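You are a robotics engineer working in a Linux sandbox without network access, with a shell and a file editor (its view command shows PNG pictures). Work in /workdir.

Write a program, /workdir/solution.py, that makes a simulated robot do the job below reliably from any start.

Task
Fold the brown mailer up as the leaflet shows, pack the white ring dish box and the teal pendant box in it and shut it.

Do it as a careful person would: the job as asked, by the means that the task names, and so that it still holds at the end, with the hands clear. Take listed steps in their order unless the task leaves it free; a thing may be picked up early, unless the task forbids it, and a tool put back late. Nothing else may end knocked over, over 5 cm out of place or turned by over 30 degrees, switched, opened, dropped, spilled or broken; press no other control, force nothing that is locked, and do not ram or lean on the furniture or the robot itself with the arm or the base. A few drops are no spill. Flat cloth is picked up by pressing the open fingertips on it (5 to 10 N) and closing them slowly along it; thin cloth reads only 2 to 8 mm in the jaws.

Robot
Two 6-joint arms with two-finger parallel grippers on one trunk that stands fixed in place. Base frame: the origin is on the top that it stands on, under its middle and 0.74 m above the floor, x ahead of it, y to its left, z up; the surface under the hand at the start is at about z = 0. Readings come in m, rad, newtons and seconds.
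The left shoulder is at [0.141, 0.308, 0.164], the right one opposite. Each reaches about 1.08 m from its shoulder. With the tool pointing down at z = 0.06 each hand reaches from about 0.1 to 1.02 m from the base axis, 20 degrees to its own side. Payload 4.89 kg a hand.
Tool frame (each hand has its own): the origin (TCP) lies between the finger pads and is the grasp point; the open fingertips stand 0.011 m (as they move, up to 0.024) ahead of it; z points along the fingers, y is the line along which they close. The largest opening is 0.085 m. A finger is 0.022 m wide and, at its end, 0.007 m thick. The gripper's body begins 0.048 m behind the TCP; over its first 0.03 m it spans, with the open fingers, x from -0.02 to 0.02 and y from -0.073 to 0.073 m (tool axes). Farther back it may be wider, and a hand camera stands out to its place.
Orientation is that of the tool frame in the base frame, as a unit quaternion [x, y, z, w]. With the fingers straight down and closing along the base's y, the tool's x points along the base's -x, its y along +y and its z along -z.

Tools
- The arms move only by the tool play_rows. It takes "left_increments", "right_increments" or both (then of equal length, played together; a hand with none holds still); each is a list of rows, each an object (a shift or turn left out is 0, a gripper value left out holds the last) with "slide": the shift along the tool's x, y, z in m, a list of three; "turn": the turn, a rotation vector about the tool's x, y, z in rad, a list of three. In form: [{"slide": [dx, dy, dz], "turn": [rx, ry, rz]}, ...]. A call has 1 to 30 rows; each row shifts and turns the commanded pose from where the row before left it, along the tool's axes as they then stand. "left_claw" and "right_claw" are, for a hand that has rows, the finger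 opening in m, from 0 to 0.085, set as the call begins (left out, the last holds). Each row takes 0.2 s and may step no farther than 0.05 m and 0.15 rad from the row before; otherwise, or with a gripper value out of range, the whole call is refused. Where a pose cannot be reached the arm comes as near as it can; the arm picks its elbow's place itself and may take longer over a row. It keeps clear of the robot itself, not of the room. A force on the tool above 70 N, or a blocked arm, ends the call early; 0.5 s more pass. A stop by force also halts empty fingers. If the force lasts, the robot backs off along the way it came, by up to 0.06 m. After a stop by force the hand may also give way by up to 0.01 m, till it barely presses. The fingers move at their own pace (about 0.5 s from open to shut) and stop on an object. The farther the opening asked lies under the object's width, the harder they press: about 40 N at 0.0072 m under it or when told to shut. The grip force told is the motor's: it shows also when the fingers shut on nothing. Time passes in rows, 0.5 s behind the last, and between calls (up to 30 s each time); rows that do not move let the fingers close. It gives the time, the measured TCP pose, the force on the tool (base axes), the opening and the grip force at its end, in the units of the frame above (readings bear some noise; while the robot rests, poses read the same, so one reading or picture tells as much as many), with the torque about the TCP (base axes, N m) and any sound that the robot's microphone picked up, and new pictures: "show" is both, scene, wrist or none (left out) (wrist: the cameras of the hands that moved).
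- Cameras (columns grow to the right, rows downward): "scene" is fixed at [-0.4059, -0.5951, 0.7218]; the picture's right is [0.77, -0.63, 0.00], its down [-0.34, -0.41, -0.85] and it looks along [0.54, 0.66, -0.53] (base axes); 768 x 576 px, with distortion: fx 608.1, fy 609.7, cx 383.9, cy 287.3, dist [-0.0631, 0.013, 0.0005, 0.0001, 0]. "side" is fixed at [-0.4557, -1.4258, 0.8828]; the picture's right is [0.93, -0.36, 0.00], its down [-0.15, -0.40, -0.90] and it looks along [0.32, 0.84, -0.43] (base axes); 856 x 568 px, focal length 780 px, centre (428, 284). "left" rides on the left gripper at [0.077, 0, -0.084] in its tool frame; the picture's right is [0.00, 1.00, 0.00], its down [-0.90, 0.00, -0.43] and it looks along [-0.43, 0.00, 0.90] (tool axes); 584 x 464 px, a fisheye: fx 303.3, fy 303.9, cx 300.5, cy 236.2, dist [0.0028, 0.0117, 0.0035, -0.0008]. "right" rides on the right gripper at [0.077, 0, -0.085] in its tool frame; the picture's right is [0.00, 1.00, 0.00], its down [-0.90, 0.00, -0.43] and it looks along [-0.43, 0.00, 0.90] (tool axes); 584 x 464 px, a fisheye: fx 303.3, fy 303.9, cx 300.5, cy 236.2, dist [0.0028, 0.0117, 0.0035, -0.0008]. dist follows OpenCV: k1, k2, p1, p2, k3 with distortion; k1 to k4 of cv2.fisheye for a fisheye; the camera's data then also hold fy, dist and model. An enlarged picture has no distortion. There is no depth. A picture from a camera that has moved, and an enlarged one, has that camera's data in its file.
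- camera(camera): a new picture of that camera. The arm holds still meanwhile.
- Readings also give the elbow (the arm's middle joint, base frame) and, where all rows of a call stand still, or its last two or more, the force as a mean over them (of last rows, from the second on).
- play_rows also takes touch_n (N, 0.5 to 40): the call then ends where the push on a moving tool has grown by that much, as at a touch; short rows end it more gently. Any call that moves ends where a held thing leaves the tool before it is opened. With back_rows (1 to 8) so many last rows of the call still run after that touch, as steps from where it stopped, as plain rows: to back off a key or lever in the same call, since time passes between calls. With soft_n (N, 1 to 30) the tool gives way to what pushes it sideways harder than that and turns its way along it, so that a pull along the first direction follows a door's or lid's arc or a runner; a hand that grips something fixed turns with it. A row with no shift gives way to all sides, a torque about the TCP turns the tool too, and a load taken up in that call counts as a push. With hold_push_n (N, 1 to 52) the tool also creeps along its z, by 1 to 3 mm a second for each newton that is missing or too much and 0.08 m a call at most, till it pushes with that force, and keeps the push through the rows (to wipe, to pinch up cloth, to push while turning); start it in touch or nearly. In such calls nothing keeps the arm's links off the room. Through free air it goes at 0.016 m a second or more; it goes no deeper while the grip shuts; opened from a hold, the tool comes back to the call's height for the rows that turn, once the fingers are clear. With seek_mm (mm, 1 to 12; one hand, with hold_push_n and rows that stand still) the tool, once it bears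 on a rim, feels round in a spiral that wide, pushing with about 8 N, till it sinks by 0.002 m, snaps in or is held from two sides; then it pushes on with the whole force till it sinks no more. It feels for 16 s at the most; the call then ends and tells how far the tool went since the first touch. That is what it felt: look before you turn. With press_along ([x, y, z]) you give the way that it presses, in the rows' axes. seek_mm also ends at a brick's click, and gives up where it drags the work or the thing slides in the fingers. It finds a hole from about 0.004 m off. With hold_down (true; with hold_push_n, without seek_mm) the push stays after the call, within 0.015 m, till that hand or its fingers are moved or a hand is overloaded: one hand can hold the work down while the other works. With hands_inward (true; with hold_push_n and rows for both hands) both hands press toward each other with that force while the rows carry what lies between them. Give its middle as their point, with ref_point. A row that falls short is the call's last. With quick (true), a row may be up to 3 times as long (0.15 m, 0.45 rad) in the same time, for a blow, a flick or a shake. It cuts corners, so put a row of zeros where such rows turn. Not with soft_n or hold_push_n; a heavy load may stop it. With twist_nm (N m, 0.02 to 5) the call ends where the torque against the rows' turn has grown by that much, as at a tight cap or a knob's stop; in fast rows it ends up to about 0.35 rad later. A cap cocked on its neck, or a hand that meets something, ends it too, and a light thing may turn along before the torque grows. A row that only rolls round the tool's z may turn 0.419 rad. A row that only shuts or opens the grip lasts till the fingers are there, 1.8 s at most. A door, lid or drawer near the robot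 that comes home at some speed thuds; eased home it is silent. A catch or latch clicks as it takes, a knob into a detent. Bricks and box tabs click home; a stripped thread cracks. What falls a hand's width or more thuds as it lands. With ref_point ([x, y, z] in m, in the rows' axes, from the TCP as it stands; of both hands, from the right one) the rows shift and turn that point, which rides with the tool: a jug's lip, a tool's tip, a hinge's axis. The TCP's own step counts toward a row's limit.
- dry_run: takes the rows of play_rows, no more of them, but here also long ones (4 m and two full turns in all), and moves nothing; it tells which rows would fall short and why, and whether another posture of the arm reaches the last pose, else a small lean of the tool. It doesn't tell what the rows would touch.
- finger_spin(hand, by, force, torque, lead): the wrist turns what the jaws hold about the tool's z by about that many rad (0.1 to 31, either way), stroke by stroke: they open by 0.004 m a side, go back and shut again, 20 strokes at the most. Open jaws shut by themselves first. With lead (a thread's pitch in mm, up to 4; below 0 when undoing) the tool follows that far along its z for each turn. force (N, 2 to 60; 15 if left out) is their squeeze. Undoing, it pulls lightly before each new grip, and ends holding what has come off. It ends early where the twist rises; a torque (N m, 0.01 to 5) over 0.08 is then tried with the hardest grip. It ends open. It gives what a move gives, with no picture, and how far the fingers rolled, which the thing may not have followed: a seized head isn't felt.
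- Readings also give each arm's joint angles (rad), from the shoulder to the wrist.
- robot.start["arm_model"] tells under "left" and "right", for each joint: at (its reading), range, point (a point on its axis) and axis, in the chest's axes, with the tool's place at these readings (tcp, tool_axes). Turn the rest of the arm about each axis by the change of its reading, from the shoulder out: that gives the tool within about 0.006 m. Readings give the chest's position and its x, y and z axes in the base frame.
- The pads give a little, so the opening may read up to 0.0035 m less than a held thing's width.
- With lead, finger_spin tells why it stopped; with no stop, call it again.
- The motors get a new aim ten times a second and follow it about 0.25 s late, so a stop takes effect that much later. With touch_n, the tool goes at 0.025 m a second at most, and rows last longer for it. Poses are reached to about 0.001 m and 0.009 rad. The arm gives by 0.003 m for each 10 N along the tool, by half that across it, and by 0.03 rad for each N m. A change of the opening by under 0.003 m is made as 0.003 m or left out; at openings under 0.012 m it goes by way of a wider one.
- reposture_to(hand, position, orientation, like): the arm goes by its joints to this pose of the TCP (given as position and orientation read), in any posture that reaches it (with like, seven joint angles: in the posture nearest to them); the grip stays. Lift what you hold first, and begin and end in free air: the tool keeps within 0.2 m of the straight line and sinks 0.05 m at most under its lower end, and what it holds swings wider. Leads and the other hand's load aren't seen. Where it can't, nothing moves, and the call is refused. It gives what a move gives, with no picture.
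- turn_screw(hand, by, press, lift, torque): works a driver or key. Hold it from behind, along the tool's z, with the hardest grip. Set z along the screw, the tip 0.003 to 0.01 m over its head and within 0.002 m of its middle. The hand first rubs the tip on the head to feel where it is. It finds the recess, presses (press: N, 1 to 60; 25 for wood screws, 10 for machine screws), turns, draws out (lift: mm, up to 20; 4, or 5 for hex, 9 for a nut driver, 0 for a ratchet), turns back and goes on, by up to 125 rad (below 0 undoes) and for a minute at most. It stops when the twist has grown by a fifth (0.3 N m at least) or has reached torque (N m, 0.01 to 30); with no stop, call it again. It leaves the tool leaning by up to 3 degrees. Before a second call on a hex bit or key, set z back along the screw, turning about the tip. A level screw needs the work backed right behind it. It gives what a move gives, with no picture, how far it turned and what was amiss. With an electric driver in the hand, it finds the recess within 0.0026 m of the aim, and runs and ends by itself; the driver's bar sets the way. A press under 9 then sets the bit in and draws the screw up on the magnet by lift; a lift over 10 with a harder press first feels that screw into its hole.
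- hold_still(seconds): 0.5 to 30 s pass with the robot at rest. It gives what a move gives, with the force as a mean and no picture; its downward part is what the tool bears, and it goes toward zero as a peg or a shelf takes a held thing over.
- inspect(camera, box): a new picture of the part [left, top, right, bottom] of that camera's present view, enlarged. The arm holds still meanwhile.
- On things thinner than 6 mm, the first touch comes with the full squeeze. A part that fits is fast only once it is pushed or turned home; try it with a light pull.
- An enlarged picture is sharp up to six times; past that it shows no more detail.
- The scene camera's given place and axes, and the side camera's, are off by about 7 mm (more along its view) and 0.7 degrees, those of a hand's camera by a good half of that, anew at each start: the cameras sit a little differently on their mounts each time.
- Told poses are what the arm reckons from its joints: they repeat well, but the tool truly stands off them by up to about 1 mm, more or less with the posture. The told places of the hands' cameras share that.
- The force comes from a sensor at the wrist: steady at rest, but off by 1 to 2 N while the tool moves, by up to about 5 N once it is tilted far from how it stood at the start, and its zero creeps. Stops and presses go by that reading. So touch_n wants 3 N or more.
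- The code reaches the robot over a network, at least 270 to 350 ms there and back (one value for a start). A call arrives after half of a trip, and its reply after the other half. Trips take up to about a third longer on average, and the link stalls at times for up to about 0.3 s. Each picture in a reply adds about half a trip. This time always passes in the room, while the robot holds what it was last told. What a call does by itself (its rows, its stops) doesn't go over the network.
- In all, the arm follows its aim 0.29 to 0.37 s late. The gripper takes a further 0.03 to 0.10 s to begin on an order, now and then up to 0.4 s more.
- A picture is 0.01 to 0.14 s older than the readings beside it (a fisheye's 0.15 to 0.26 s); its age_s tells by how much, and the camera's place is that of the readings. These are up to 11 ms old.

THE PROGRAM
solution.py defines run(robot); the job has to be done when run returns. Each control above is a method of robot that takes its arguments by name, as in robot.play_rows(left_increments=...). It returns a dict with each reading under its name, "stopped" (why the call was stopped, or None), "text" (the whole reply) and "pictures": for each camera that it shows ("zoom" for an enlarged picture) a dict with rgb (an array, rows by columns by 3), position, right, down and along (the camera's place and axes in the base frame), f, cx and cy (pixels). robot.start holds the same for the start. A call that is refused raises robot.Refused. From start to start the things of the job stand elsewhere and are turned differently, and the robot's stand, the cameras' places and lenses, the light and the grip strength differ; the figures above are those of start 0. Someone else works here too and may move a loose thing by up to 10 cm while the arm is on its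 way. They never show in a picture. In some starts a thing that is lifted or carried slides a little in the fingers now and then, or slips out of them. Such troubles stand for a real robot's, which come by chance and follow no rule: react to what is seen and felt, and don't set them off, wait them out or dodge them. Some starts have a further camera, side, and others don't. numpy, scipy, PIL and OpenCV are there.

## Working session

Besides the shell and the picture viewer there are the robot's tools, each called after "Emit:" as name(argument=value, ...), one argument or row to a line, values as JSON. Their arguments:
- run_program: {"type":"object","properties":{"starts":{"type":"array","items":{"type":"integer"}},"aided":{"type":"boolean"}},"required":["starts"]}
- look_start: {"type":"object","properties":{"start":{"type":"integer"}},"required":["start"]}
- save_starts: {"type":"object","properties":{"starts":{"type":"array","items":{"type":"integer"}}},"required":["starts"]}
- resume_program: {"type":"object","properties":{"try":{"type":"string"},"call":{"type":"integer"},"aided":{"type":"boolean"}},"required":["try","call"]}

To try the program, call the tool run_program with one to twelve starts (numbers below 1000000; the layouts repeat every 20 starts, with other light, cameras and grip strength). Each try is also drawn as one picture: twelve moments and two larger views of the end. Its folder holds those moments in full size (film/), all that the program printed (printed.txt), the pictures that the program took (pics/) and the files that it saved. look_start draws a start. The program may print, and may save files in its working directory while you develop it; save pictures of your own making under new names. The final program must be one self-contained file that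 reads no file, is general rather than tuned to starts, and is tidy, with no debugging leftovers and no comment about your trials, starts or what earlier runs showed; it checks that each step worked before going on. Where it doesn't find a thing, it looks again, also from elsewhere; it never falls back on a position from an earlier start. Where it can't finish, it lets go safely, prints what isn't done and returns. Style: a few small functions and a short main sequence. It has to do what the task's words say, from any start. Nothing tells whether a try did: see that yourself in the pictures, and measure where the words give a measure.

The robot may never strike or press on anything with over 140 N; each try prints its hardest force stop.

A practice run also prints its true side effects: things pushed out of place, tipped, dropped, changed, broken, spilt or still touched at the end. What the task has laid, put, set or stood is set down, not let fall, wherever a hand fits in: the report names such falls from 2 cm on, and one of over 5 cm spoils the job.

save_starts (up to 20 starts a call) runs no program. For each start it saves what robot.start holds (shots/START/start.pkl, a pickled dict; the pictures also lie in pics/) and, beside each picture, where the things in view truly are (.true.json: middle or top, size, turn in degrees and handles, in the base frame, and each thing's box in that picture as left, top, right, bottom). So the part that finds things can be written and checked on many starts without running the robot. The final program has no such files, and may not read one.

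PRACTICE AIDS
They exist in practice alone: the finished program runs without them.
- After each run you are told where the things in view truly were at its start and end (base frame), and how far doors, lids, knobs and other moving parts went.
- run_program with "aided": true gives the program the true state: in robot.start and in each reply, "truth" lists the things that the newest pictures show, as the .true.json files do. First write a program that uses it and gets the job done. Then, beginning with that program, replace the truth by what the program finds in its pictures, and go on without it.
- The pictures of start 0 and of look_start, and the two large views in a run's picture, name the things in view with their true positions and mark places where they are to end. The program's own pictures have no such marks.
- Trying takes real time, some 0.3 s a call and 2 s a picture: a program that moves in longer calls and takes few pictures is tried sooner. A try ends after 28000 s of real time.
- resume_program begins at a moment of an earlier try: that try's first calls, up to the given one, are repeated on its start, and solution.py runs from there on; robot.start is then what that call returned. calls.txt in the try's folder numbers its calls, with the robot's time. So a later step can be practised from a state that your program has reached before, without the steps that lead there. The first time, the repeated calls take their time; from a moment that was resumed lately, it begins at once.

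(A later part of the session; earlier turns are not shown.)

Emit:
run_program(
  starts=[200,201,202,203,204,205,206,207,208,209],
)

```text
start 200: the program ran to its end; ended at 669 s after 255 calls; force stops 0; side effects: none; picture: runs/059_start200/film.png
truly, at the start (base frame, m): brown mailer middle [0.001, 0.211, 0.002], turned -82.0 degrees; white ring dish box middle [0.228, -0.122, 0.01], turned 6.0 degrees; brown mailer inside top [0.005, 0.211, 0.003], turned -82.0 degrees; teal pendant box middle [0.301, -0.309, 0.009], turned -127.0 degrees; mailer leaflet middle [0.381, 0.18, 0.133], turned -90.0 degrees; brown mailer right lid wing middle [0.179, 0.135, 0.002], turned to 0.0 degrees (shut 90.0, open 0.0)
truly, at the end (base frame, m): brown mailer middle [0.217, 0.001, 0.002], turned -93.0 degrees; white ring dish box middle [0.436, -0.243, 0.01], turned 90.0 degrees; brown mailer inside top [0.221, 0.001, 0.003], turned -93.0 degrees; teal pendant box middle [0.34, -0.364, 0.009], turned -90.0 degrees; brown mailer tuck flap middle [0.267, -0.001, 0.192], turned to 16.7 degrees (shut 90.0, open 0.0); brown mailer right lid wing middle [0.246, -0.073, 0.115], turned to 101.3 degrees (shut 90.0, open 0.0); brown mailer left lid wing middle [0.253, 0.071, 0.115], turned to 103.4 degrees (shut 90.0, open 0.0); brown mailer lid middle [0.272, -0.002, 0.114], turned to -1.4 degrees (shut 90.0, open 0.0); brown mailer right wall top middle [0.213, -0.084, 0.063], turned to 91.2 degrees (shut 90.0, open 0.0); mailer leaflet middle [0.381, 0.18, 0.133], turned -90.0 degrees; brown mailer left wall top middle [0.221, 0.086, 0.063], turned to 92.1 degrees (shut 90.0, open 0.0); brown mailer right outer wall middle [0.212, -0.087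, 0.033], turned to 89.5 degrees (shut 90.0, open 0.0); brown mailer right inner wall middle [0.213, -0.08, 0.033], turned to 88.1 degrees (shut 90.0, open 0.0); brown mailer right front ear middle [0.183, -0.083, 0.031], turned to 89.5 degrees (shut 90.0, open 0.0); brown mailer right back ear middle [0.242, -0.085, 0.031], turned to 89.5 degrees (shut 90.0, open 0.0); brown mailer left back ear middle [0.251, 0.085, 0.031], turned to 89.5 degrees (shut 90.0, open 0.0)
truly, parts that move: brown mailer right lid wing turns from 90 (shut) to 0 (open) degrees: 0 at the start, 0 to 172 on the way, 101.3 at the end; brown mailer tuck flap turns from 90 (shut) to 0 (open) degrees: -0 at the start, -10.8 to 84.8 on the way, 16.7 at the end; brown mailer lid turns from 90 (shut) to 0 (open) degrees: -0 at the start, -6.6 to 7.4 on the way, -1.4 at the end; brown mailer right back ear turns from 90 (shut) to 0 (open) degrees: 0 at the start, -20.3 to 159 on the way, 89.5 at the end; brown mailer back wall turns from 90 (shut) to 0 (open) degrees: -0 at the start, -0 to 145 on the way, 89.2 at the end; brown mailer left lid wing turns from 90 (shut) to 0 (open) degrees: 0 at the start, 0 to 172 on the way, 103.4 at the end; brown mailer right outer wall turns from 90 (shut) to 0 (open) degrees: -0 at the start, -0 to 90.4 on the way, 89.5 at the end; brown mailer right wall top turns from 90 (shut) to 0 (open) degrees: 0 at the start, 0 to 99.4 on the way, 91.2 at the end
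Stopped: a wing does not stay in. Not done: fold the lid's wings in; pack the white box and the teal box; shut the mailer.

start 201: the program ran to its end; ended at 824 s after 314 calls; force stops 1, the hardest at 70 N; side effects: none; picture: runs/059_start201/film.png
truly, at the start (base frame, m): brown mailer middle [0.107, 0.17, 0.002], turned -126.0 degrees; white ring dish box middle [0.221, -0.137, 0.01], turned -73.0 degrees; brown mailer inside top [0.111, 0.168, 0.003], turned -126.0 degrees; teal pendant box middle [0.042, -0.185, 0.009], turned 106.0 degrees; mailer leaflet middle [0.462, 0.022, 0.133], turned -95.0 degrees; brown mailer tuck flap middle [0.304, 0.027, 0.002], turned to -0.0 degrees (shut 90.0, open 0.0); brown mailer left lid wing middle [0.3, 0.153, 0.002], turned to 0.0 degrees (shut 90.0, open 0.0); brown mailer lid middle [0.241, 0.073, 0.002], turned to -0.0 degrees (shut 90.0, open 0.0); brown mailer right lid wing middle [0.182, -0.008, 0.002], turned to 0.0 degrees (shut 90.0, open 0.0)
truly, at the end (base frame, m): brown mailer middle [0.225, -0.003, 0.002], turned -87.0 degrees; white ring dish box middle [0.221, -0.002, 0.013], turned 92.0 degrees; brown mailer inside top [0.229, -0.003, 0.003], turned -87.0 degrees; teal pendant box middle [0.224, -0.005, 0.032], turned 3.0 degrees; brown mailer left wall top middle [0.221, 0.082, 0.063], turned to 91.2 degrees (shut 90.0, open 0.0); brown mailer right wall top middle [0.229, -0.088, 0.064], turned to 87.0 degrees (shut 90.0, open 0.0); brown mailer lid middle [0.225, -0.003, 0.061], turned to 91.5 degrees (shut 90.0, open 0.0); brown mailer left lid wing middle [0.223, 0.07, 0.039], turned to 101.1 degrees (shut 90.0, open 0.0); brown mailer left outer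 wall middle [0.221, 0.086, 0.033], turned to 89.6 degrees (shut 90.0, open 0.0); brown mailer left inner wall middle [0.221, 0.079, 0.033], turned to 88.2 degrees (shut 90.0, open 0.0); brown mailer left front ear middle [0.191, 0.081, 0.031], turned to 89.5 degrees (shut 90.0, open 0.0); brown mailer left back ear middle [0.25, 0.084, 0.031], turned to 89.5 degrees (shut 90.0, open 0.0); brown mailer right lid wing middle [0.23, -0.075, 0.039], turned to 101.0 degrees (shut 90.0, open 0.0); brown mailer right back ear middle [0.258, -0.086, 0.031], turned to 89.5 degrees (shut 90.0, open 0.0); brown mailer right outer wall middle [0.229, -0.091, 0.033], turned to 89.6 degrees (shut 90.0, open 0.0); brown mailer right inner wall middle [0.229, -0.084, 0.033], turned to 92.3 degrees (shut 90.0, open 0.0)
truly, parts that move: brown mailer tuck flap turns from 90 (shut) to 0 (open) degrees: -0 at the start, -10.2 to 106.2 on the way, 88.1 at the end; brown mailer left lid wing turns from 90 (shut) to 0 (open) degrees: 0 at the start, 0 to 172 on the way, 101.1 at the end; brown mailer lid turns from 90 (shut) to 0 (open) degrees: -0 at the start, -8.2 to 91.5 on the way, 91.5 at the end; brown mailer right lid wing turns from 90 (shut) to 0 (open) degrees: 0 at the start, 0 to 172 on the way, 101 at the end; brown mailer left back ear turns from 90 (shut) to 0 (open) degrees: 0 at the start, -16.4 to 151 on the way, 89.5 at the end; brown mailer back wall turns from 90 (shut) to 0 (open) degrees: -0 at the start, -0.1 to 143.5 on the way, 91 at the end; brown mailer left outer wall turns from 90 (shut) to 0 (open) degrees: -0 at the start, -18.1 to 90.4 on the way, 89.6 at the end; brown mailer left wall top turns from 90 (shut) to 0 (open) degrees: 0 at the start, 0 to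 92.8 on the way, 91.2 at the end

start 202: the program ran to its end; ended at 683 s after 269 calls; force stops 0; side effects: none; picture: runs/059_start202/film.png
truly, at the start (base frame, m): brown mailer middle [0.085, 0.219, 0.002], turned -72.0 degrees; white ring dish box middle [0.385, -0.321, 0.01], turned 115.0 degrees; brown mailer inside top [0.089, 0.22, 0.003], turned -72.0 degrees; teal pendant box middle [0.137, -0.196, 0.009], turned 88.0 degrees; mailer leaflet middle [0.499, 0.065, 0.133], turned -82.0 degrees; brown mailer tuck flap middle [0.317, 0.293, 0.002], turned to -0.0 degrees (shut 90.0, open 0.0); brown mailer lid middle [0.243, 0.269, 0.002], turned to -0.0 degrees (shut 90.0, open 0.0); brown mailer right lid wing middle [0.273, 0.174, 0.002], turned to 0.0 degrees (shut 90.0, open 0.0)
truly, at the end (base frame, m): brown mailer middle [0.222, -0.003, 0.002], turned -87.0 degrees; white ring dish box middle [0.221, 0.0, 0.013], turned -88.0 degrees; brown mailer inside top [0.226, -0.003, 0.003], turned -87.0 degrees; teal pendant box middle [0.223, -0.002, 0.032], turned 93.0 degrees; brown mailer left wall top middle [0.218, 0.082, 0.064], turned to 90.1 degrees (shut 90.0, open 0.0); brown mailer right wall top middle [0.227, -0.088, 0.063], turned to 91.5 degrees (shut 90.0, open 0.0); brown mailer lid middle [0.223, -0.003, 0.061], turned to 91.5 degrees (shut 90.0, open 0.0); brown mailer left lid wing middle [0.22, 0.07, 0.039], turned to 101.0 degrees (shut 90.0, open 0.0); brown mailer left outer wall middle [0.218, 0.086, 0.033], turned to 89.6 degrees (shut 90.0, open 0.0); brown mailer left inner wall middle [0.219, 0.078, 0.033], turned to 89.2 degrees (shut 90.0, open 0.0); brown mailer left front ear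 middle [0.189, 0.081, 0.031], turned to 89.5 degrees (shut 90.0, open 0.0); brown mailer left back ear middle [0.247, 0.084, 0.031], turned to 89.5 degrees (shut 90.0, open 0.0); brown mailer right lid wing middle [0.227, -0.075, 0.039], turned to 101.0 degrees (shut 90.0, open 0.0); brown mailer right back ear middle [0.255, -0.086, 0.031], turned to 89.5 degrees (shut 90.0, open 0.0); brown mailer right outer wall middle [0.227, -0.091, 0.033], turned to 89.6 degrees (shut 90.0, open 0.0); brown mailer right inner wall middle [0.226, -0.084, 0.033], turned to 87.8 degrees (shut 90.0, open 0.0)
truly, parts that move: brown mailer tuck flap turns from 90 (shut) to 0 (open) degrees: -0 at the start, -9.7 to 107.5 on the way, 88.1 at the end; brown mailer lid turns from 90 (shut) to 0 (open) degrees: -0 at the start, -8.9 to 91.5 on the way, 91.5 at the end; brown mailer right lid wing turns from 90 (shut) to 0 (open) degrees: 0 at the start, 0 to 172 on the way, 101 at the end; brown mailer right back ear turns from 90 (shut) to 0 (open) degrees: 0 at the start, -13.8 to 158.4 on the way, 89.5 at the end; brown mailer back wall turns from 90 (shut) to 0 (open) degrees: -0 at the start, -0 to 142.8 on the way, 91.1 at the end; brown mailer right outer wall turns from 90 (shut) to 0 (open) degrees: -0 at the start, -0 to 90.4 on the way, 89.6 at the end; brown mailer right wall top turns from 90 (shut) to 0 (open) degrees: 0 at the start, 0 to 99.3 on the way, 91.5 at the end; brown mailer right inner wall turns from 90 (shut) to 0 (open) degrees: 0 at the start, 0 to 108.3 on the way, 87.8 at the end

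start 203: the program ran to its end; ended at 724 s after 291 calls; force stops 0; side effects: none; picture: runs/059_start203/film.png
truly, at the start (base frame, m): brown mailer middle [0.115, 0.229, 0.002], turned -62.0 degrees; white ring dish box middle [0.032, -0.194, 0.01], turned 59.0 degrees; brown mailer inside top [0.119, 0.23, 0.003], turned -62.0 degrees; teal pendant box middle [0.358, -0.012, 0.009], turned -120.0 degrees; mailer leaflet middle [0.495, 0.316, 0.133], turned -93.0 degrees; brown mailer tuck flap middle [0.33, 0.344, 0.002], turned to -0.0 degrees (shut 90.0, open 0.0); brown mailer lid middle [0.261, 0.307, 0.002], turned to -0.0 degrees (shut 90.0, open 0.0); brown mailer left lid wing middle [0.214, 0.395, 0.002], turned to 0.0 degrees (shut 90.0, open 0.0); brown mailer right lid wing middle [0.308, 0.219, 0.002], turned to 0.0 degrees (shut 90.0, open 0.0); brown mailer back wall middle [0.189, 0.268, 0.002], turned to -0.0 degrees (shut 90.0, open 0.0); brown mailer left back ear middle [0.136, 0.363, 0.002], turned to 0.0 degrees (shut 90.0, open 0.0); brown mailer right inner wall middle [0.204, 0.063, 0.002], turned to 0.0 degrees (shut 90.0, open 0.0); brown mailer right back ear middle [0.239, 0.172, 0.002], turned to 0.0 degrees (shut 90.0, open 0.0); brown mailer right wall top middle [0.188, 0.093, 0.002], turned to 0.0 degrees (shut 90.0, open 0.0); brown mailer right outer wall middle [0.172, 0.123, 0.002], turned to -0.0 degrees (shut 90.0, open 0.0); brown mailer left outer wall middle [0.059, 0.334, 0.002], turned to -0.0 degrees (shut 90.0, open 0.0)
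truly, at the end (base frame, m): brown mailer middle [0.222, -0.002, 0.002], turned -89.0 degrees; white ring dish box middle [0.219, -0.001, 0.013], turned -89.0 degrees; brown mailer inside top [0.226, -0.002, 0.003], turned -89.0 degrees; teal pendant box middle [0.222, -0.001, 0.032], turned 1.0 degrees; brown mailer left wall top middle [0.221, 0.084, 0.064], turned to 90.4 degrees (shut 90.0, open 0.0); brown mailer right wall top middle [0.224, -0.087, 0.064], turned to 89.8 degrees (shut 90.0, open 0.0); brown mailer lid middle [0.223, -0.002, 0.061], turned to 91.5 degrees (shut 90.0, open 0.0); brown mailer left lid wing middle [0.222, 0.071, 0.039], turned to 100.8 degrees (shut 90.0, open 0.0); brown mailer left outer wall middle [0.221, 0.087, 0.033], turned to 89.6 degrees (shut 90.0, open 0.0); brown mailer left inner wall middle [0.221, 0.08, 0.033], turned to 89.0 degrees (shut 90.0, open 0.0); brown mailer left front ear middle [0.191, 0.083, 0.031], turned to 89.5 degrees (shut 90.0, open 0.0); brown mailer left back ear middle [0.25, 0.084, 0.031], turned to 89.5 degrees (shut 90.0, open 0.0); brown mailer right lid wing middle [0.225, -0.074, 0.039], turned to 101.0 degrees (shut 90.0, open 0.0); brown mailer right back ear middle [0.253, -0.086, 0.031], turned to 89.5 degrees (shut 90.0, open 0.0); brown mailer right outer wall middle [0.224, -0.09, 0.033], turned to 89.6 degrees (shut 90.0, open 0.0); brown mailer right inner wall middle [0.224, -0.083, 0.033], turned to 89.5 degrees (shut 90.0, open 0.0)
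truly, parts that move: brown mailer tuck flap turns from 90 (shut) to 0 (open) degrees: -0 at the start, -10.6 to 106.1 on the way, 88.1 at the end; brown mailer lid turns from 90 (shut) to 0 (open) degrees: -0 at the start, -8.6 to 91.5 on the way, 91.5 at the end; brown mailer left lid wing turns from 90 (shut) to 0 (open) degrees: 0 at the start, 0 to 172 on the way, 100.8 at the end; brown mailer right lid wing turns from 90 (shut) to 0 (open) degrees: 0 at the start, 0 to 172 on the way, 101 at the end; brown mailer back wall turns from 90 (shut) to 0 (open) degrees: -0 at the start, -0 to 144 on the way, 91 at the end; brown mailer left back ear turns from 90 (shut) to 0 (open) degrees: 0 at the start, -17.6 to 152.3 on the way, 89.5 at the end; brown mailer right inner wall turns from 90 (shut) to 0 (open) degrees: 0 at the start, 0 to 112.6 on the way, 89.5 at the end; brown mailer right back ear turns from 90 (shut) to 0 (open) degrees: 0 at the start, -17.6 to 156.6 on the way, 89.5 at the end

start 204: the program ran to its end; ended at 776 s after 300 calls; force stops 0; side effects: none; picture: runs/059_start204/film.png
truly, at the start (base frame, m): brown mailer middle [0.044, 0.194, 0.002], turned -98.0 degrees; white ring dish box middle [0.184, -0.086, 0.01], turned -138.0 degrees; brown mailer inside top [0.048, 0.194, 0.003], turned -98.0 degrees; teal pendant box middle [0.152, -0.259, 0.009], turned 124.0 degrees; mailer leaflet middle [0.467, 0.12, 0.133], turned -79.0 degrees; brown mailer tuck flap middle [0.285, 0.161, 0.002], turned to -0.0 degrees (shut 90.0, open 0.0); brown mailer right lid wing middle [0.194, 0.073, 0.002], turned to 0.0 degrees (shut 90.0, open 0.0); brown mailer lid middle [0.208, 0.172, 0.002], turned to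 -0.0 degrees (shut 90.0, open 0.0); brown mailer left lid wing middle [0.221, 0.271, 0.002], turned to 0.0 degrees (shut 90.0, open 0.0); brown mailer right back ear middle [0.11, 0.076, 0.002], turned to 0.0 degrees (shut 90.0, open 0.0); brown mailer back wall middle [0.127, 0.183, 0.002], turned to -0.0 degrees (shut 90.0, open 0.0)
truly, at the end (base frame, m): brown mailer middle [0.227, -0.008, 0.002], turned -84.0 degrees; white ring dish box middle [0.224, -0.008, 0.013], turned -86.0 degrees; brown mailer inside top [0.231, -0.007, 0.003], turned -84.0 degrees; brown mailer left wall top middle [0.218, 0.077, 0.064], turned to 87.6 degrees (shut 90.0, open 0.0); brown mailer right wall top middle [0.235, -0.093, 0.064], turned to 88.3 degrees (shut 90.0, open 0.0); brown mailer lid middle [0.227, -0.008, 0.061], turned to 91.5 degrees (shut 90.0, open 0.0); brown mailer left lid wing middle [0.221, 0.065, 0.039], turned to 101.1 degrees (shut 90.0, open 0.0); brown mailer left inner wall middle [0.219, 0.073, 0.033], turned to 91.7 degrees (shut 90.0, open 0.0); brown mailer left outer wall middle [0.218, 0.08, 0.033], turned to 89.6 degrees (shut 90.0, open 0.0); brown mailer left front ear middle [0.189, 0.074, 0.031], turned to 89.5 degrees (shut 90.0, open 0.0); brown mailer left back ear middle [0.247, 0.08, 0.031], turned to 89.5 degrees (shut 90.0, open 0.0); brown mailer right lid wing middle [0.235, -0.08, 0.039], turned to 101.1 degrees (shut 90.0, open 0.0); brown mailer right back ear middle [0.264, -0.09, 0.031], turned to 89.5 degrees (shut 90.0, open 0.0); brown mailer right outer wall middle [0.236, -0.096, 0.033], turned to 89.6 degrees (shut 90.0, open 0.0); brown mailer right inner wall middle [0.235, -0.089, 0.033], turned to 91.0 degrees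 (shut 90.0, open 0.0); brown mailer right front ear middle [0.206, -0.095, 0.031], turned to 89.5 degrees (shut 90.0, open 0.0)
truly, parts that move: brown mailer tuck flap turns from 90 (shut) to 0 (open) degrees: -0 at the start, -11 to 109.1 on the way, 88.1 at the end; brown mailer right lid wing turns from 90 (shut) to 0 (open) degrees: 0 at the start, 0 to 172 on the way, 101.1 at the end; brown mailer lid turns from 90 (shut) to 0 (open) degrees: -0 at the start, -9.4 to 91.5 on the way, 91.5 at the end; brown mailer left lid wing turns from 90 (shut) to 0 (open) degrees: 0 at the start, -0.3 to 172 on the way, 101.1 at the end; brown mailer right back ear turns from 90 (shut) to 0 (open) degrees: 0 at the start, -12.8 to 157.9 on the way, 89.5 at the end; brown mailer back wall turns from 90 (shut) to 0 (open) degrees: -0 at the start, -0.1 to 142.3 on the way, 91 at the end; brown mailer left back ear turns from 90 (shut) to 0 (open) degrees: 0 at the start, -12.8 to 152.1 on the way, 89.5 at the end; brown mailer right outer wall turns from 90 (shut) to 0 (open) degrees: -0 at the start, -0 to 90.4 on the way, 89.6 at the end

start 205: the program ran to its end; ended at 770 s after 301 calls; force stops 0; side effects: none; picture: runs/059_start205/film.png
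truly, at the start (base frame, m): brown mailer middle [0.113, 0.191, 0.002], turned -111.0 degrees; white ring dish box middle [0.218, -0.168, 0.01], turned -153.0 degrees; brown mailer inside top [0.117, 0.19, 0.003], turned -111.0 degrees; teal pendant box middle [0.179, -0.281, 0.009], turned -60.0 degrees; mailer leaflet middle [0.508, 0.22, 0.133], turned -99.0 degrees; brown mailer tuck flap middle [0.341, 0.104, 0.002], turned to -0.0 degrees (shut 90.0, open 0.0); brown mailer left lid wing middle [0.304, 0.225, 0.002], turned to 0.0 degrees (shut 90.0, open 0.0); brown mailer right lid wing middle [0.232, 0.039, 0.002], turned to 0.0 degrees (shut 90.0, open 0.0); brown mailer lid middle [0.268, 0.132, 0.002], turned to -0.0 degrees (shut 90.0, open 0.0); brown mailer left back ear middle [0.229, 0.263, 0.002], turned to 0.0 degrees (shut 90.0, open 0.0)
truly, at the end (base frame, m): brown mailer middle [0.231, -0.004, 0.002], turned -89.0 degrees; white ring dish box middle [0.229, -0.004, 0.013], turned 90.0 degrees; brown mailer inside top [0.235, -0.004, 0.003], turned -89.0 degrees; teal pendant box middle [0.232, -0.006, 0.032], turned 92.0 degrees; brown mailer left wall top middle [0.23, 0.081, 0.064], turned to 87.3 degrees (shut 90.0, open 0.0); brown mailer right wall top middle [0.233, -0.089, 0.064], turned to 90.4 degrees (shut 90.0, open 0.0); brown mailer lid middle [0.232, -0.004, 0.061], turned to 91.5 degrees (shut 90.0, open 0.0); brown mailer left lid wing middle [0.232, 0.071, 0.039], turned to 94.5 degrees (shut 90.0, open 0.0); brown mailer left inner wall middle [0.23, 0.077, 0.033], turned to 92.0 degrees (shut 90.0, open 0.0); brown mailer left outer wall middle [0.23, 0.084, 0.033], turned to 89.6 degrees (shut 90.0, open 0.0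); brown mailer left front ear middle [0.2, 0.08, 0.031], turned to 89.5 degrees (shut 90.0, open 0.0); brown mailer left back ear middle [0.259, 0.081, 0.031], turned to 89.5 degrees (shut 90.0, open 0.0); brown mailer right lid wing middle [0.234, -0.077, 0.039], turned to 101.0 degrees (shut 90.0, open 0.0); brown mailer right back ear middle [0.262, -0.089, 0.031], turned to 89.5 degrees (shut 90.0, open 0.0); brown mailer right outer wall middle [0.233, -0.093, 0.033], turned to 89.6 degrees (shut 90.0, open 0.0); brown mailer right inner wall middle [0.233, -0.086, 0.033], turned to 88.9 degrees (shut 90.0, open 0.0)
truly, parts that move: brown mailer tuck flap turns from 90 (shut) to 0 (open) degrees: -0 at the start, -10.4 to 108.4 on the way, 88.1 at the end; brown mailer left lid wing turns from 90 (shut) to 0 (open) degrees: 0 at the start, 0 to 169.7 on the way, 94.5 at the end; brown mailer right lid wing turns from 90 (shut) to 0 (open) degrees: 0 at the start, 0 to 172 on the way, 101 at the end; brown mailer lid turns from 90 (shut) to 0 (open) degrees: -0 at the start, -9.2 to 91.5 on the way, 91.5 at the end; brown mailer left back ear turns from 90 (shut) to 0 (open) degrees: 0 at the start, -13.9 to 155 on the way, 89.5 at the end; brown mailer back wall turns from 90 (shut) to 0 (open) degrees: -0 at the start, -0.1 to 142.8 on the way, 91 at the end; brown mailer right back ear turns from 90 (shut) to 0 (open) degrees: 0 at the start, -13.9 to 160.3 on the way, 89.5 at the end; brown mailer left outer wall turns from 90 (shut) to 0 (open) degrees: -0 at the start, -16 to 90.4 on the way, 89.6 at the end

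start 206: the program ran to its end; ended at 742 s after 288 calls; force stops 0; side effects: none; picture: runs/059_start206/film.png
truly, at the start (base frame, m): brown mailer middle [0.042, 0.173, 0.002], turned -101.0 degrees; white ring dish box middle [0.327, -0.124, 0.01], turned 128.0 degrees; brown mailer inside top [0.046, 0.173, 0.003], turned -101.0 degrees; teal pendant box middle [0.064, -0.136, 0.009], turned 58.0 degrees; mailer leaflet middle [0.484, 0.227, 0.133], turned -96.0 degrees; brown mailer tuck flap middle [0.281, 0.125, 0.002], turned to -0.0 degrees (shut 90.0, open 0.0); brown mailer right lid wing middle [0.185, 0.043, 0.002], turned to 0.0 degrees (shut 90.0, open 0.0)
truly, at the end (base frame, m): brown mailer middle [0.223, -0.002, 0.002], turned -89.0 degrees; white ring dish box middle [0.222, -0.001, 0.013], turned 90.0 degrees; brown mailer inside top [0.227, -0.002, 0.003], turned -89.0 degrees; teal pendant box middle [0.223, 0.0, 0.032], turned 90.0 degrees; brown mailer left wall top middle [0.222, 0.083, 0.063], turned to 91.8 degrees (shut 90.0, open 0.0); brown mailer right wall top middle [0.224, -0.087, 0.064], turned to 89.1 degrees (shut 90.0, open 0.0); brown mailer lid middle [0.224, -0.002, 0.061], turned to 91.5 degrees (shut 90.0, open 0.0); brown mailer left lid wing middle [0.224, 0.073, 0.039], turned to 96.5 degrees (shut 90.0, open 0.0); brown mailer left outer wall middle [0.222, 0.087, 0.033], turned to 89.6 degrees (shut 90.0, open 0.0); brown mailer left inner wall middle [0.222, 0.079, 0.033], turned to 87.6 degrees (shut 90.0, open 0.0); brown mailer left back ear middle [0.251, 0.083, 0.031], turned to 89.5 degrees (shut 90.0, open 0.0); brown mailer left front ear middle [0.193, 0.083,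 0.031], turned to 89.5 degrees (shut 90.0, open 0.0); brown mailer right lid wing middle [0.226, -0.075, 0.039], turned to 101.0 degrees (shut 90.0, open 0.0); brown mailer right back ear middle [0.253, -0.087, 0.031], turned to 89.5 degrees (shut 90.0, open 0.0); brown mailer right outer wall middle [0.224, -0.09, 0.033], turned to 89.6 degrees (shut 90.0, open 0.0); brown mailer right inner wall middle [0.224, -0.083, 0.033], turned to 90.2 degrees (shut 90.0, open 0.0)
truly, parts that move: brown mailer tuck flap turns from 90 (shut) to 0 (open) degrees: -0 at the start, -10.7 to 109.5 on the way, 88.1 at the end; brown mailer right lid wing turns from 90 (shut) to 0 (open) degrees: 0 at the start, 0 to 172 on the way, 101 at the end; brown mailer lid turns from 90 (shut) to 0 (open) degrees: -0 at the start, -8.3 to 91.5 on the way, 91.5 at the end; brown mailer left lid wing turns from 90 (shut) to 0 (open) degrees: 0 at the start, 0 to 171.9 on the way, 96.5 at the end; brown mailer back wall turns from 90 (shut) to 0 (open) degrees: -0 at the start, -0 to 142.8 on the way, 91 at the end; brown mailer left back ear turns from 90 (shut) to 0 (open) degrees: 0 at the start, -13.8 to 153.8 on the way, 89.5 at the end; brown mailer right back ear turns from 90 (shut) to 0 (open) degrees: 0 at the start, -13.8 to 160.4 on the way, 89.5 at the end; brown mailer right outer wall turns from 90 (shut) to 0 (open) degrees: -0 at the start, -0 to 90.5 on the way, 89.6 at the end

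start 207: the program ran to its end; ended at 725 s after 285 calls; force stops 0; side effects: none; picture: runs/059_start207/film.png
truly, at the start (base frame, m): brown mailer middle [0.147, -0.157, 0.002], turned 90.0 degrees; white ring dish box middle [0.065, 0.104, 0.012], turned -21.0 degrees; brown mailer inside top [0.143, -0.157, 0.003], turned 90.0 degrees; teal pendant box middle [0.217, 0.274, 0.009], turned 43.0 degrees
truly, at the end (base frame, m): brown mailer middle [0.223, 0.003, 0.002], turned -93.0 degrees; white ring dish box middle [0.22, 0.003, 0.013], turned -92.0 degrees; brown mailer inside top [0.227, 0.003, 0.003], turned -93.0 degrees; teal pendant box middle [0.223, 0.004, 0.032], turned 87.0 degrees; brown mailer right wall top middle [0.219, -0.082, 0.063], turned to 91.2 degrees (shut 90.0, open 0.0); brown mailer left wall top middle [0.227, 0.088, 0.063], turned to 91.1 degrees (shut 90.0, open 0.0); brown mailer lid middle [0.224, 0.003, 0.061], turned to 91.5 degrees (shut 90.0, open 0.0); brown mailer right lid wing middle [0.221, -0.07, 0.039], turned to 101.0 degrees (shut 90.0, open 0.0); brown mailer right outer wall middle [0.219, -0.085, 0.033], turned to 89.6 degrees (shut 90.0, open 0.0); brown mailer right inner wall middle [0.219, -0.078, 0.033], turned to 88.2 degrees (shut 90.0, open 0.0); brown mailer right front ear middle [0.189, -0.081, 0.031], turned to 89.5 degrees (shut 90.0, open 0.0); brown mailer right back ear middle [0.248, -0.083, 0.031], turned to 89.5 degrees (shut 90.0, open 0.0); brown mailer left lid wing middle [0.228, 0.076, 0.039], turned to 100.9 degrees (shut 90.0, open 0.0); brown mailer left back ear middle [0.256, 0.087, 0.031], turned to 89.5 degrees (shut 90.0, open 0.0); brown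 mailer left outer wall middle [0.227, 0.092, 0.033], turned to 89.6 degrees (shut 90.0, open 0.0); brown mailer left inner wall middle [0.227, 0.084, 0.033], turned to 88.2 degrees (shut 90.0, open 0.0)
truly, parts that move: brown mailer right inner wall turns from 90 (shut) to 0 (open) degrees: 0 at the start, 0 to 109.8 on the way, 88.2 at the end; brown mailer right front ear turns from 90 (shut) to 0 (open) degrees: -0 at the start, -10.9 to 152.8 on the way, 89.5 at the end; brown mailer right wall top turns from 90 (shut) to 0 (open) degrees: -0 at the start, -0.1 to 96.9 on the way, 91.2 at the end; brown mailer right outer wall turns from 90 (shut) to 0 (open) degrees: -0 at the start, -17.2 to 90.4 on the way, 89.6 at the end; brown mailer right back ear turns from 90 (shut) to 0 (open) degrees: 0 at the start, -17.8 to 154.8 on the way, 89.5 at the end; brown mailer right lid wing turns from 90 (shut) to 0 (open) degrees: 0 at the start, 0 to 172 on the way, 101 at the end; brown mailer front wall turns from 90 (shut) to 0 (open) degrees: -0 at the start, -0 to 141.6 on the way, 89.3 at the end; brown mailer left front ear turns from 90 (shut) to 0 (open) degrees: -0 at the start, -10.9 to 153.3 on the way, 89.5 at the end

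start 208: the program ran to its end; ended at 704 s after 279 calls; force stops 0; side effects: none; picture: runs/059_start208/film.png
truly, at the start (base frame, m): brown mailer middle [0.242, -0.167, 0.002], turned 91.0 degrees; white ring dish box middle [0.1, 0.116, 0.01], turned 164.0 degrees; brown mailer inside top [0.238, -0.167, 0.003], turned 91.0 degrees; teal pendant box middle [0.237, 0.143, 0.009], turned -63.0 degrees; brown mailer right front ear middle [0.323, -0.058, 0.002], turned to -0.0 degrees (shut 90.0, open 0.0); brown mailer right inner wall middle [0.24, 0.021, 0.002], turned to 0.0 degrees (shut 90.0, open 0.0); brown mailer right wall top middle [0.24, -0.013, 0.002], turned to 0.0 degrees (shut 90.0, open 0.0); brown mailer right outer wall middle [0.241, -0.047, 0.002], turned to -0.0 degrees (shut 90.0, open 0.0); brown mailer front wall middle [0.325, -0.166, 0.002], turned to 0.0 degrees (shut 90.0, open 0.0); brown mailer left front ear middle [0.325, -0.274, 0.002], turned to -0.0 degrees (shut 90.0, open 0.0)
truly, at the end (base frame, m): brown mailer middle [0.225, 0.005, 0.002], turned -93.0 degrees; white ring dish box middle [0.223, 0.005, 0.013], turned 87.0 degrees; brown mailer inside top [0.229, 0.004, 0.003], turned -93.0 degrees; teal pendant box middle [0.224, 0.006, 0.032], turned -93.0 degrees; brown mailer right wall top middle [0.221, -0.08, 0.064], turned to 87.5 degrees (shut 90.0, open 0.0); brown mailer left wall top middle [0.23, 0.09, 0.063], turned to 92.3 degrees (shut 90.0, open 0.0); brown mailer lid middle [0.226, 0.005, 0.061], turned to 91.5 degrees (shut 90.0, open 0.0); brown mailer right lid wing middle [0.223, -0.068, 0.039], turned to 101.0 degrees (shut 90.0, open 0.0); brown mailer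 right inner wall middle [0.221, -0.077, 0.033], turned to 91.8 degrees (shut 90.0, open 0.0); brown mailer right outer wall middle [0.221, -0.084, 0.033], turned to 89.6 degrees (shut 90.0, open 0.0); brown mailer right front ear middle [0.191, -0.079, 0.031], turned to 89.5 degrees (shut 90.0, open 0.0); brown mailer right back ear middle [0.25, -0.082, 0.031], turned to 89.5 degrees (shut 90.0, open 0.0); brown mailer left lid wing middle [0.23, 0.077, 0.039], turned to 100.8 degrees (shut 90.0, open 0.0); brown mailer left back ear middle [0.258, 0.088, 0.031], turned to 89.5 degrees (shut 90.0, open 0.0); brown mailer left outer wall middle [0.23, 0.093, 0.033], turned to 89.6 degrees (shut 90.0, open 0.0); brown mailer left inner wall middle [0.229, 0.086, 0.033], turned to 87.1 degrees (shut 90.0, open 0.0)
truly, parts that move: brown mailer right front ear turns from 90 (shut) to 0 (open) degrees: -0 at the start, -11.3 to 154 on the way, 89.5 at the end; brown mailer right inner wall turns from 90 (shut) to 0 (open) degrees: 0 at the start, 0 to 110.4 on the way, 91.8 at the end; brown mailer right wall top turns from 90 (shut) to 0 (open) degrees: 0 at the start, 0 to 94.6 on the way, 87.5 at the end; brown mailer right outer wall turns from 90 (shut) to 0 (open) degrees: -0 at the start, -17.9 to 90.4 on the way, 89.6 at the end; brown mailer front wall turns from 90 (shut) to 0 (open) degrees: 0 at the start, 0 to 140.4 on the way, 89.3 at the end; brown mailer left front ear turns from 90 (shut) to 0 (open) degrees: -0 at the start, -8.7 to 154.4 on the way, 89.5 at the end; brown mailer right back ear turns from 90 (shut) to 0 (open) degrees: 0 at the start, -17.3 to 151 on the way, 89.5 at the end; brown mailer right lid wing turns from 90 (shut) to 0 (open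) degrees: 0 at the start, 0 to 171.9 on the way, 101 at the end

start 209: the program ran to its end; ended at 777 s after 299 calls; force stops 0; side effects: none; picture: runs/059_start209/film.png
truly, at the start (base frame, m): brown mailer middle [0.072, 0.168, 0.002], turned -104.0 degrees; white ring dish box middle [0.44, -0.16, 0.01], turned 83.0 degrees; brown mailer inside top [0.076, 0.167, 0.003], turned -104.0 degrees; teal pendant box middle [0.201, -0.141, 0.009], turned -114.0 degrees; mailer leaflet middle [0.53, 0.244, 0.133], turned -82.0 degrees; brown mailer tuck flap middle [0.308, 0.108, 0.002], turned to -0.0 degrees (shut 90.0, open 0.0)
truly, at the end (base frame, m): brown mailer middle [0.224, -0.004, 0.002], turned -88.0 degrees; white ring dish box middle [0.222, -0.003, 0.013], turned 91.0 degrees; brown mailer inside top [0.228, -0.004, 0.003], turned -88.0 degrees; brown mailer left wall top middle [0.221, 0.081, 0.063], turned to 91.2 degrees (shut 90.0, open 0.0); brown mailer right wall top middle [0.228, -0.089, 0.064], turned to 87.0 degrees (shut 90.0, open 0.0); brown mailer lid middle [0.225, -0.004, 0.061], turned to 91.5 degrees (shut 90.0, open 0.0); brown mailer left lid wing middle [0.223, 0.069, 0.039], turned to 101.1 degrees (shut 90.0, open 0.0); brown mailer left outer wall middle [0.221, 0.085, 0.033], turned to 89.6 degrees (shut 90.0, open 0.0); brown mailer left inner wall middle [0.221, 0.078, 0.033], turned to 88.1 degrees (shut 90.0, open 0.0); brown mailer left front ear middle [0.191, 0.08, 0.031], turned to 89.5 degrees (shut 90.0, open 0.0); brown mailer left back ear middle [0.25, 0.082, 0.031], turned to 89.5 degrees (shut 90.0, open 0.0); brown mailer right lid wing middle [0.229, -0.076, 0.039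], turned to 101.1 degrees (shut 90.0, open 0.0); brown mailer right back ear middle [0.256, -0.088, 0.031], turned to 89.5 degrees (shut 90.0, open 0.0); brown mailer right outer wall middle [0.228, -0.092, 0.033], turned to 89.6 degrees (shut 90.0, open 0.0); brown mailer right inner wall middle [0.227, -0.085, 0.033], turned to 92.4 degrees (shut 90.0, open 0.0); brown mailer right front ear middle [0.198, -0.09, 0.031], turned to 89.5 degrees (shut 90.0, open 0.0)
truly, parts that move: brown mailer tuck flap turns from 90 (shut) to 0 (open) degrees: -0 at the start, -10.7 to 106.9 on the way, 88.1 at the end; brown mailer lid turns from 90 (shut) to 0 (open) degrees: -0 at the start, -7.6 to 91.5 on the way, 91.5 at the end; brown mailer left lid wing turns from 90 (shut) to 0 (open) degrees: 0 at the start, 0 to 172 on the way, 101.1 at the end; brown mailer back wall turns from 90 (shut) to 0 (open) degrees: -0 at the start, -0.1 to 144 on the way, 91 at the end; brown mailer right lid wing turns from 90 (shut) to 0 (open) degrees: 0 at the start, 0 to 172 on the way, 101.1 at the end; brown mailer left back ear turns from 90 (shut) to 0 (open) degrees: 0 at the start, -17.7 to 153.1 on the way, 89.5 at the end; brown mailer left outer wall turns from 90 (shut) to 0 (open) degrees: -0 at the start, -17.9 to 90.4 on the way, 89.6 at the end; brown mailer left wall top turns from 90 (shut) to 0 (open) degrees: 0 at the start, 0 to 94 on the way, 91.2 at the end
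```

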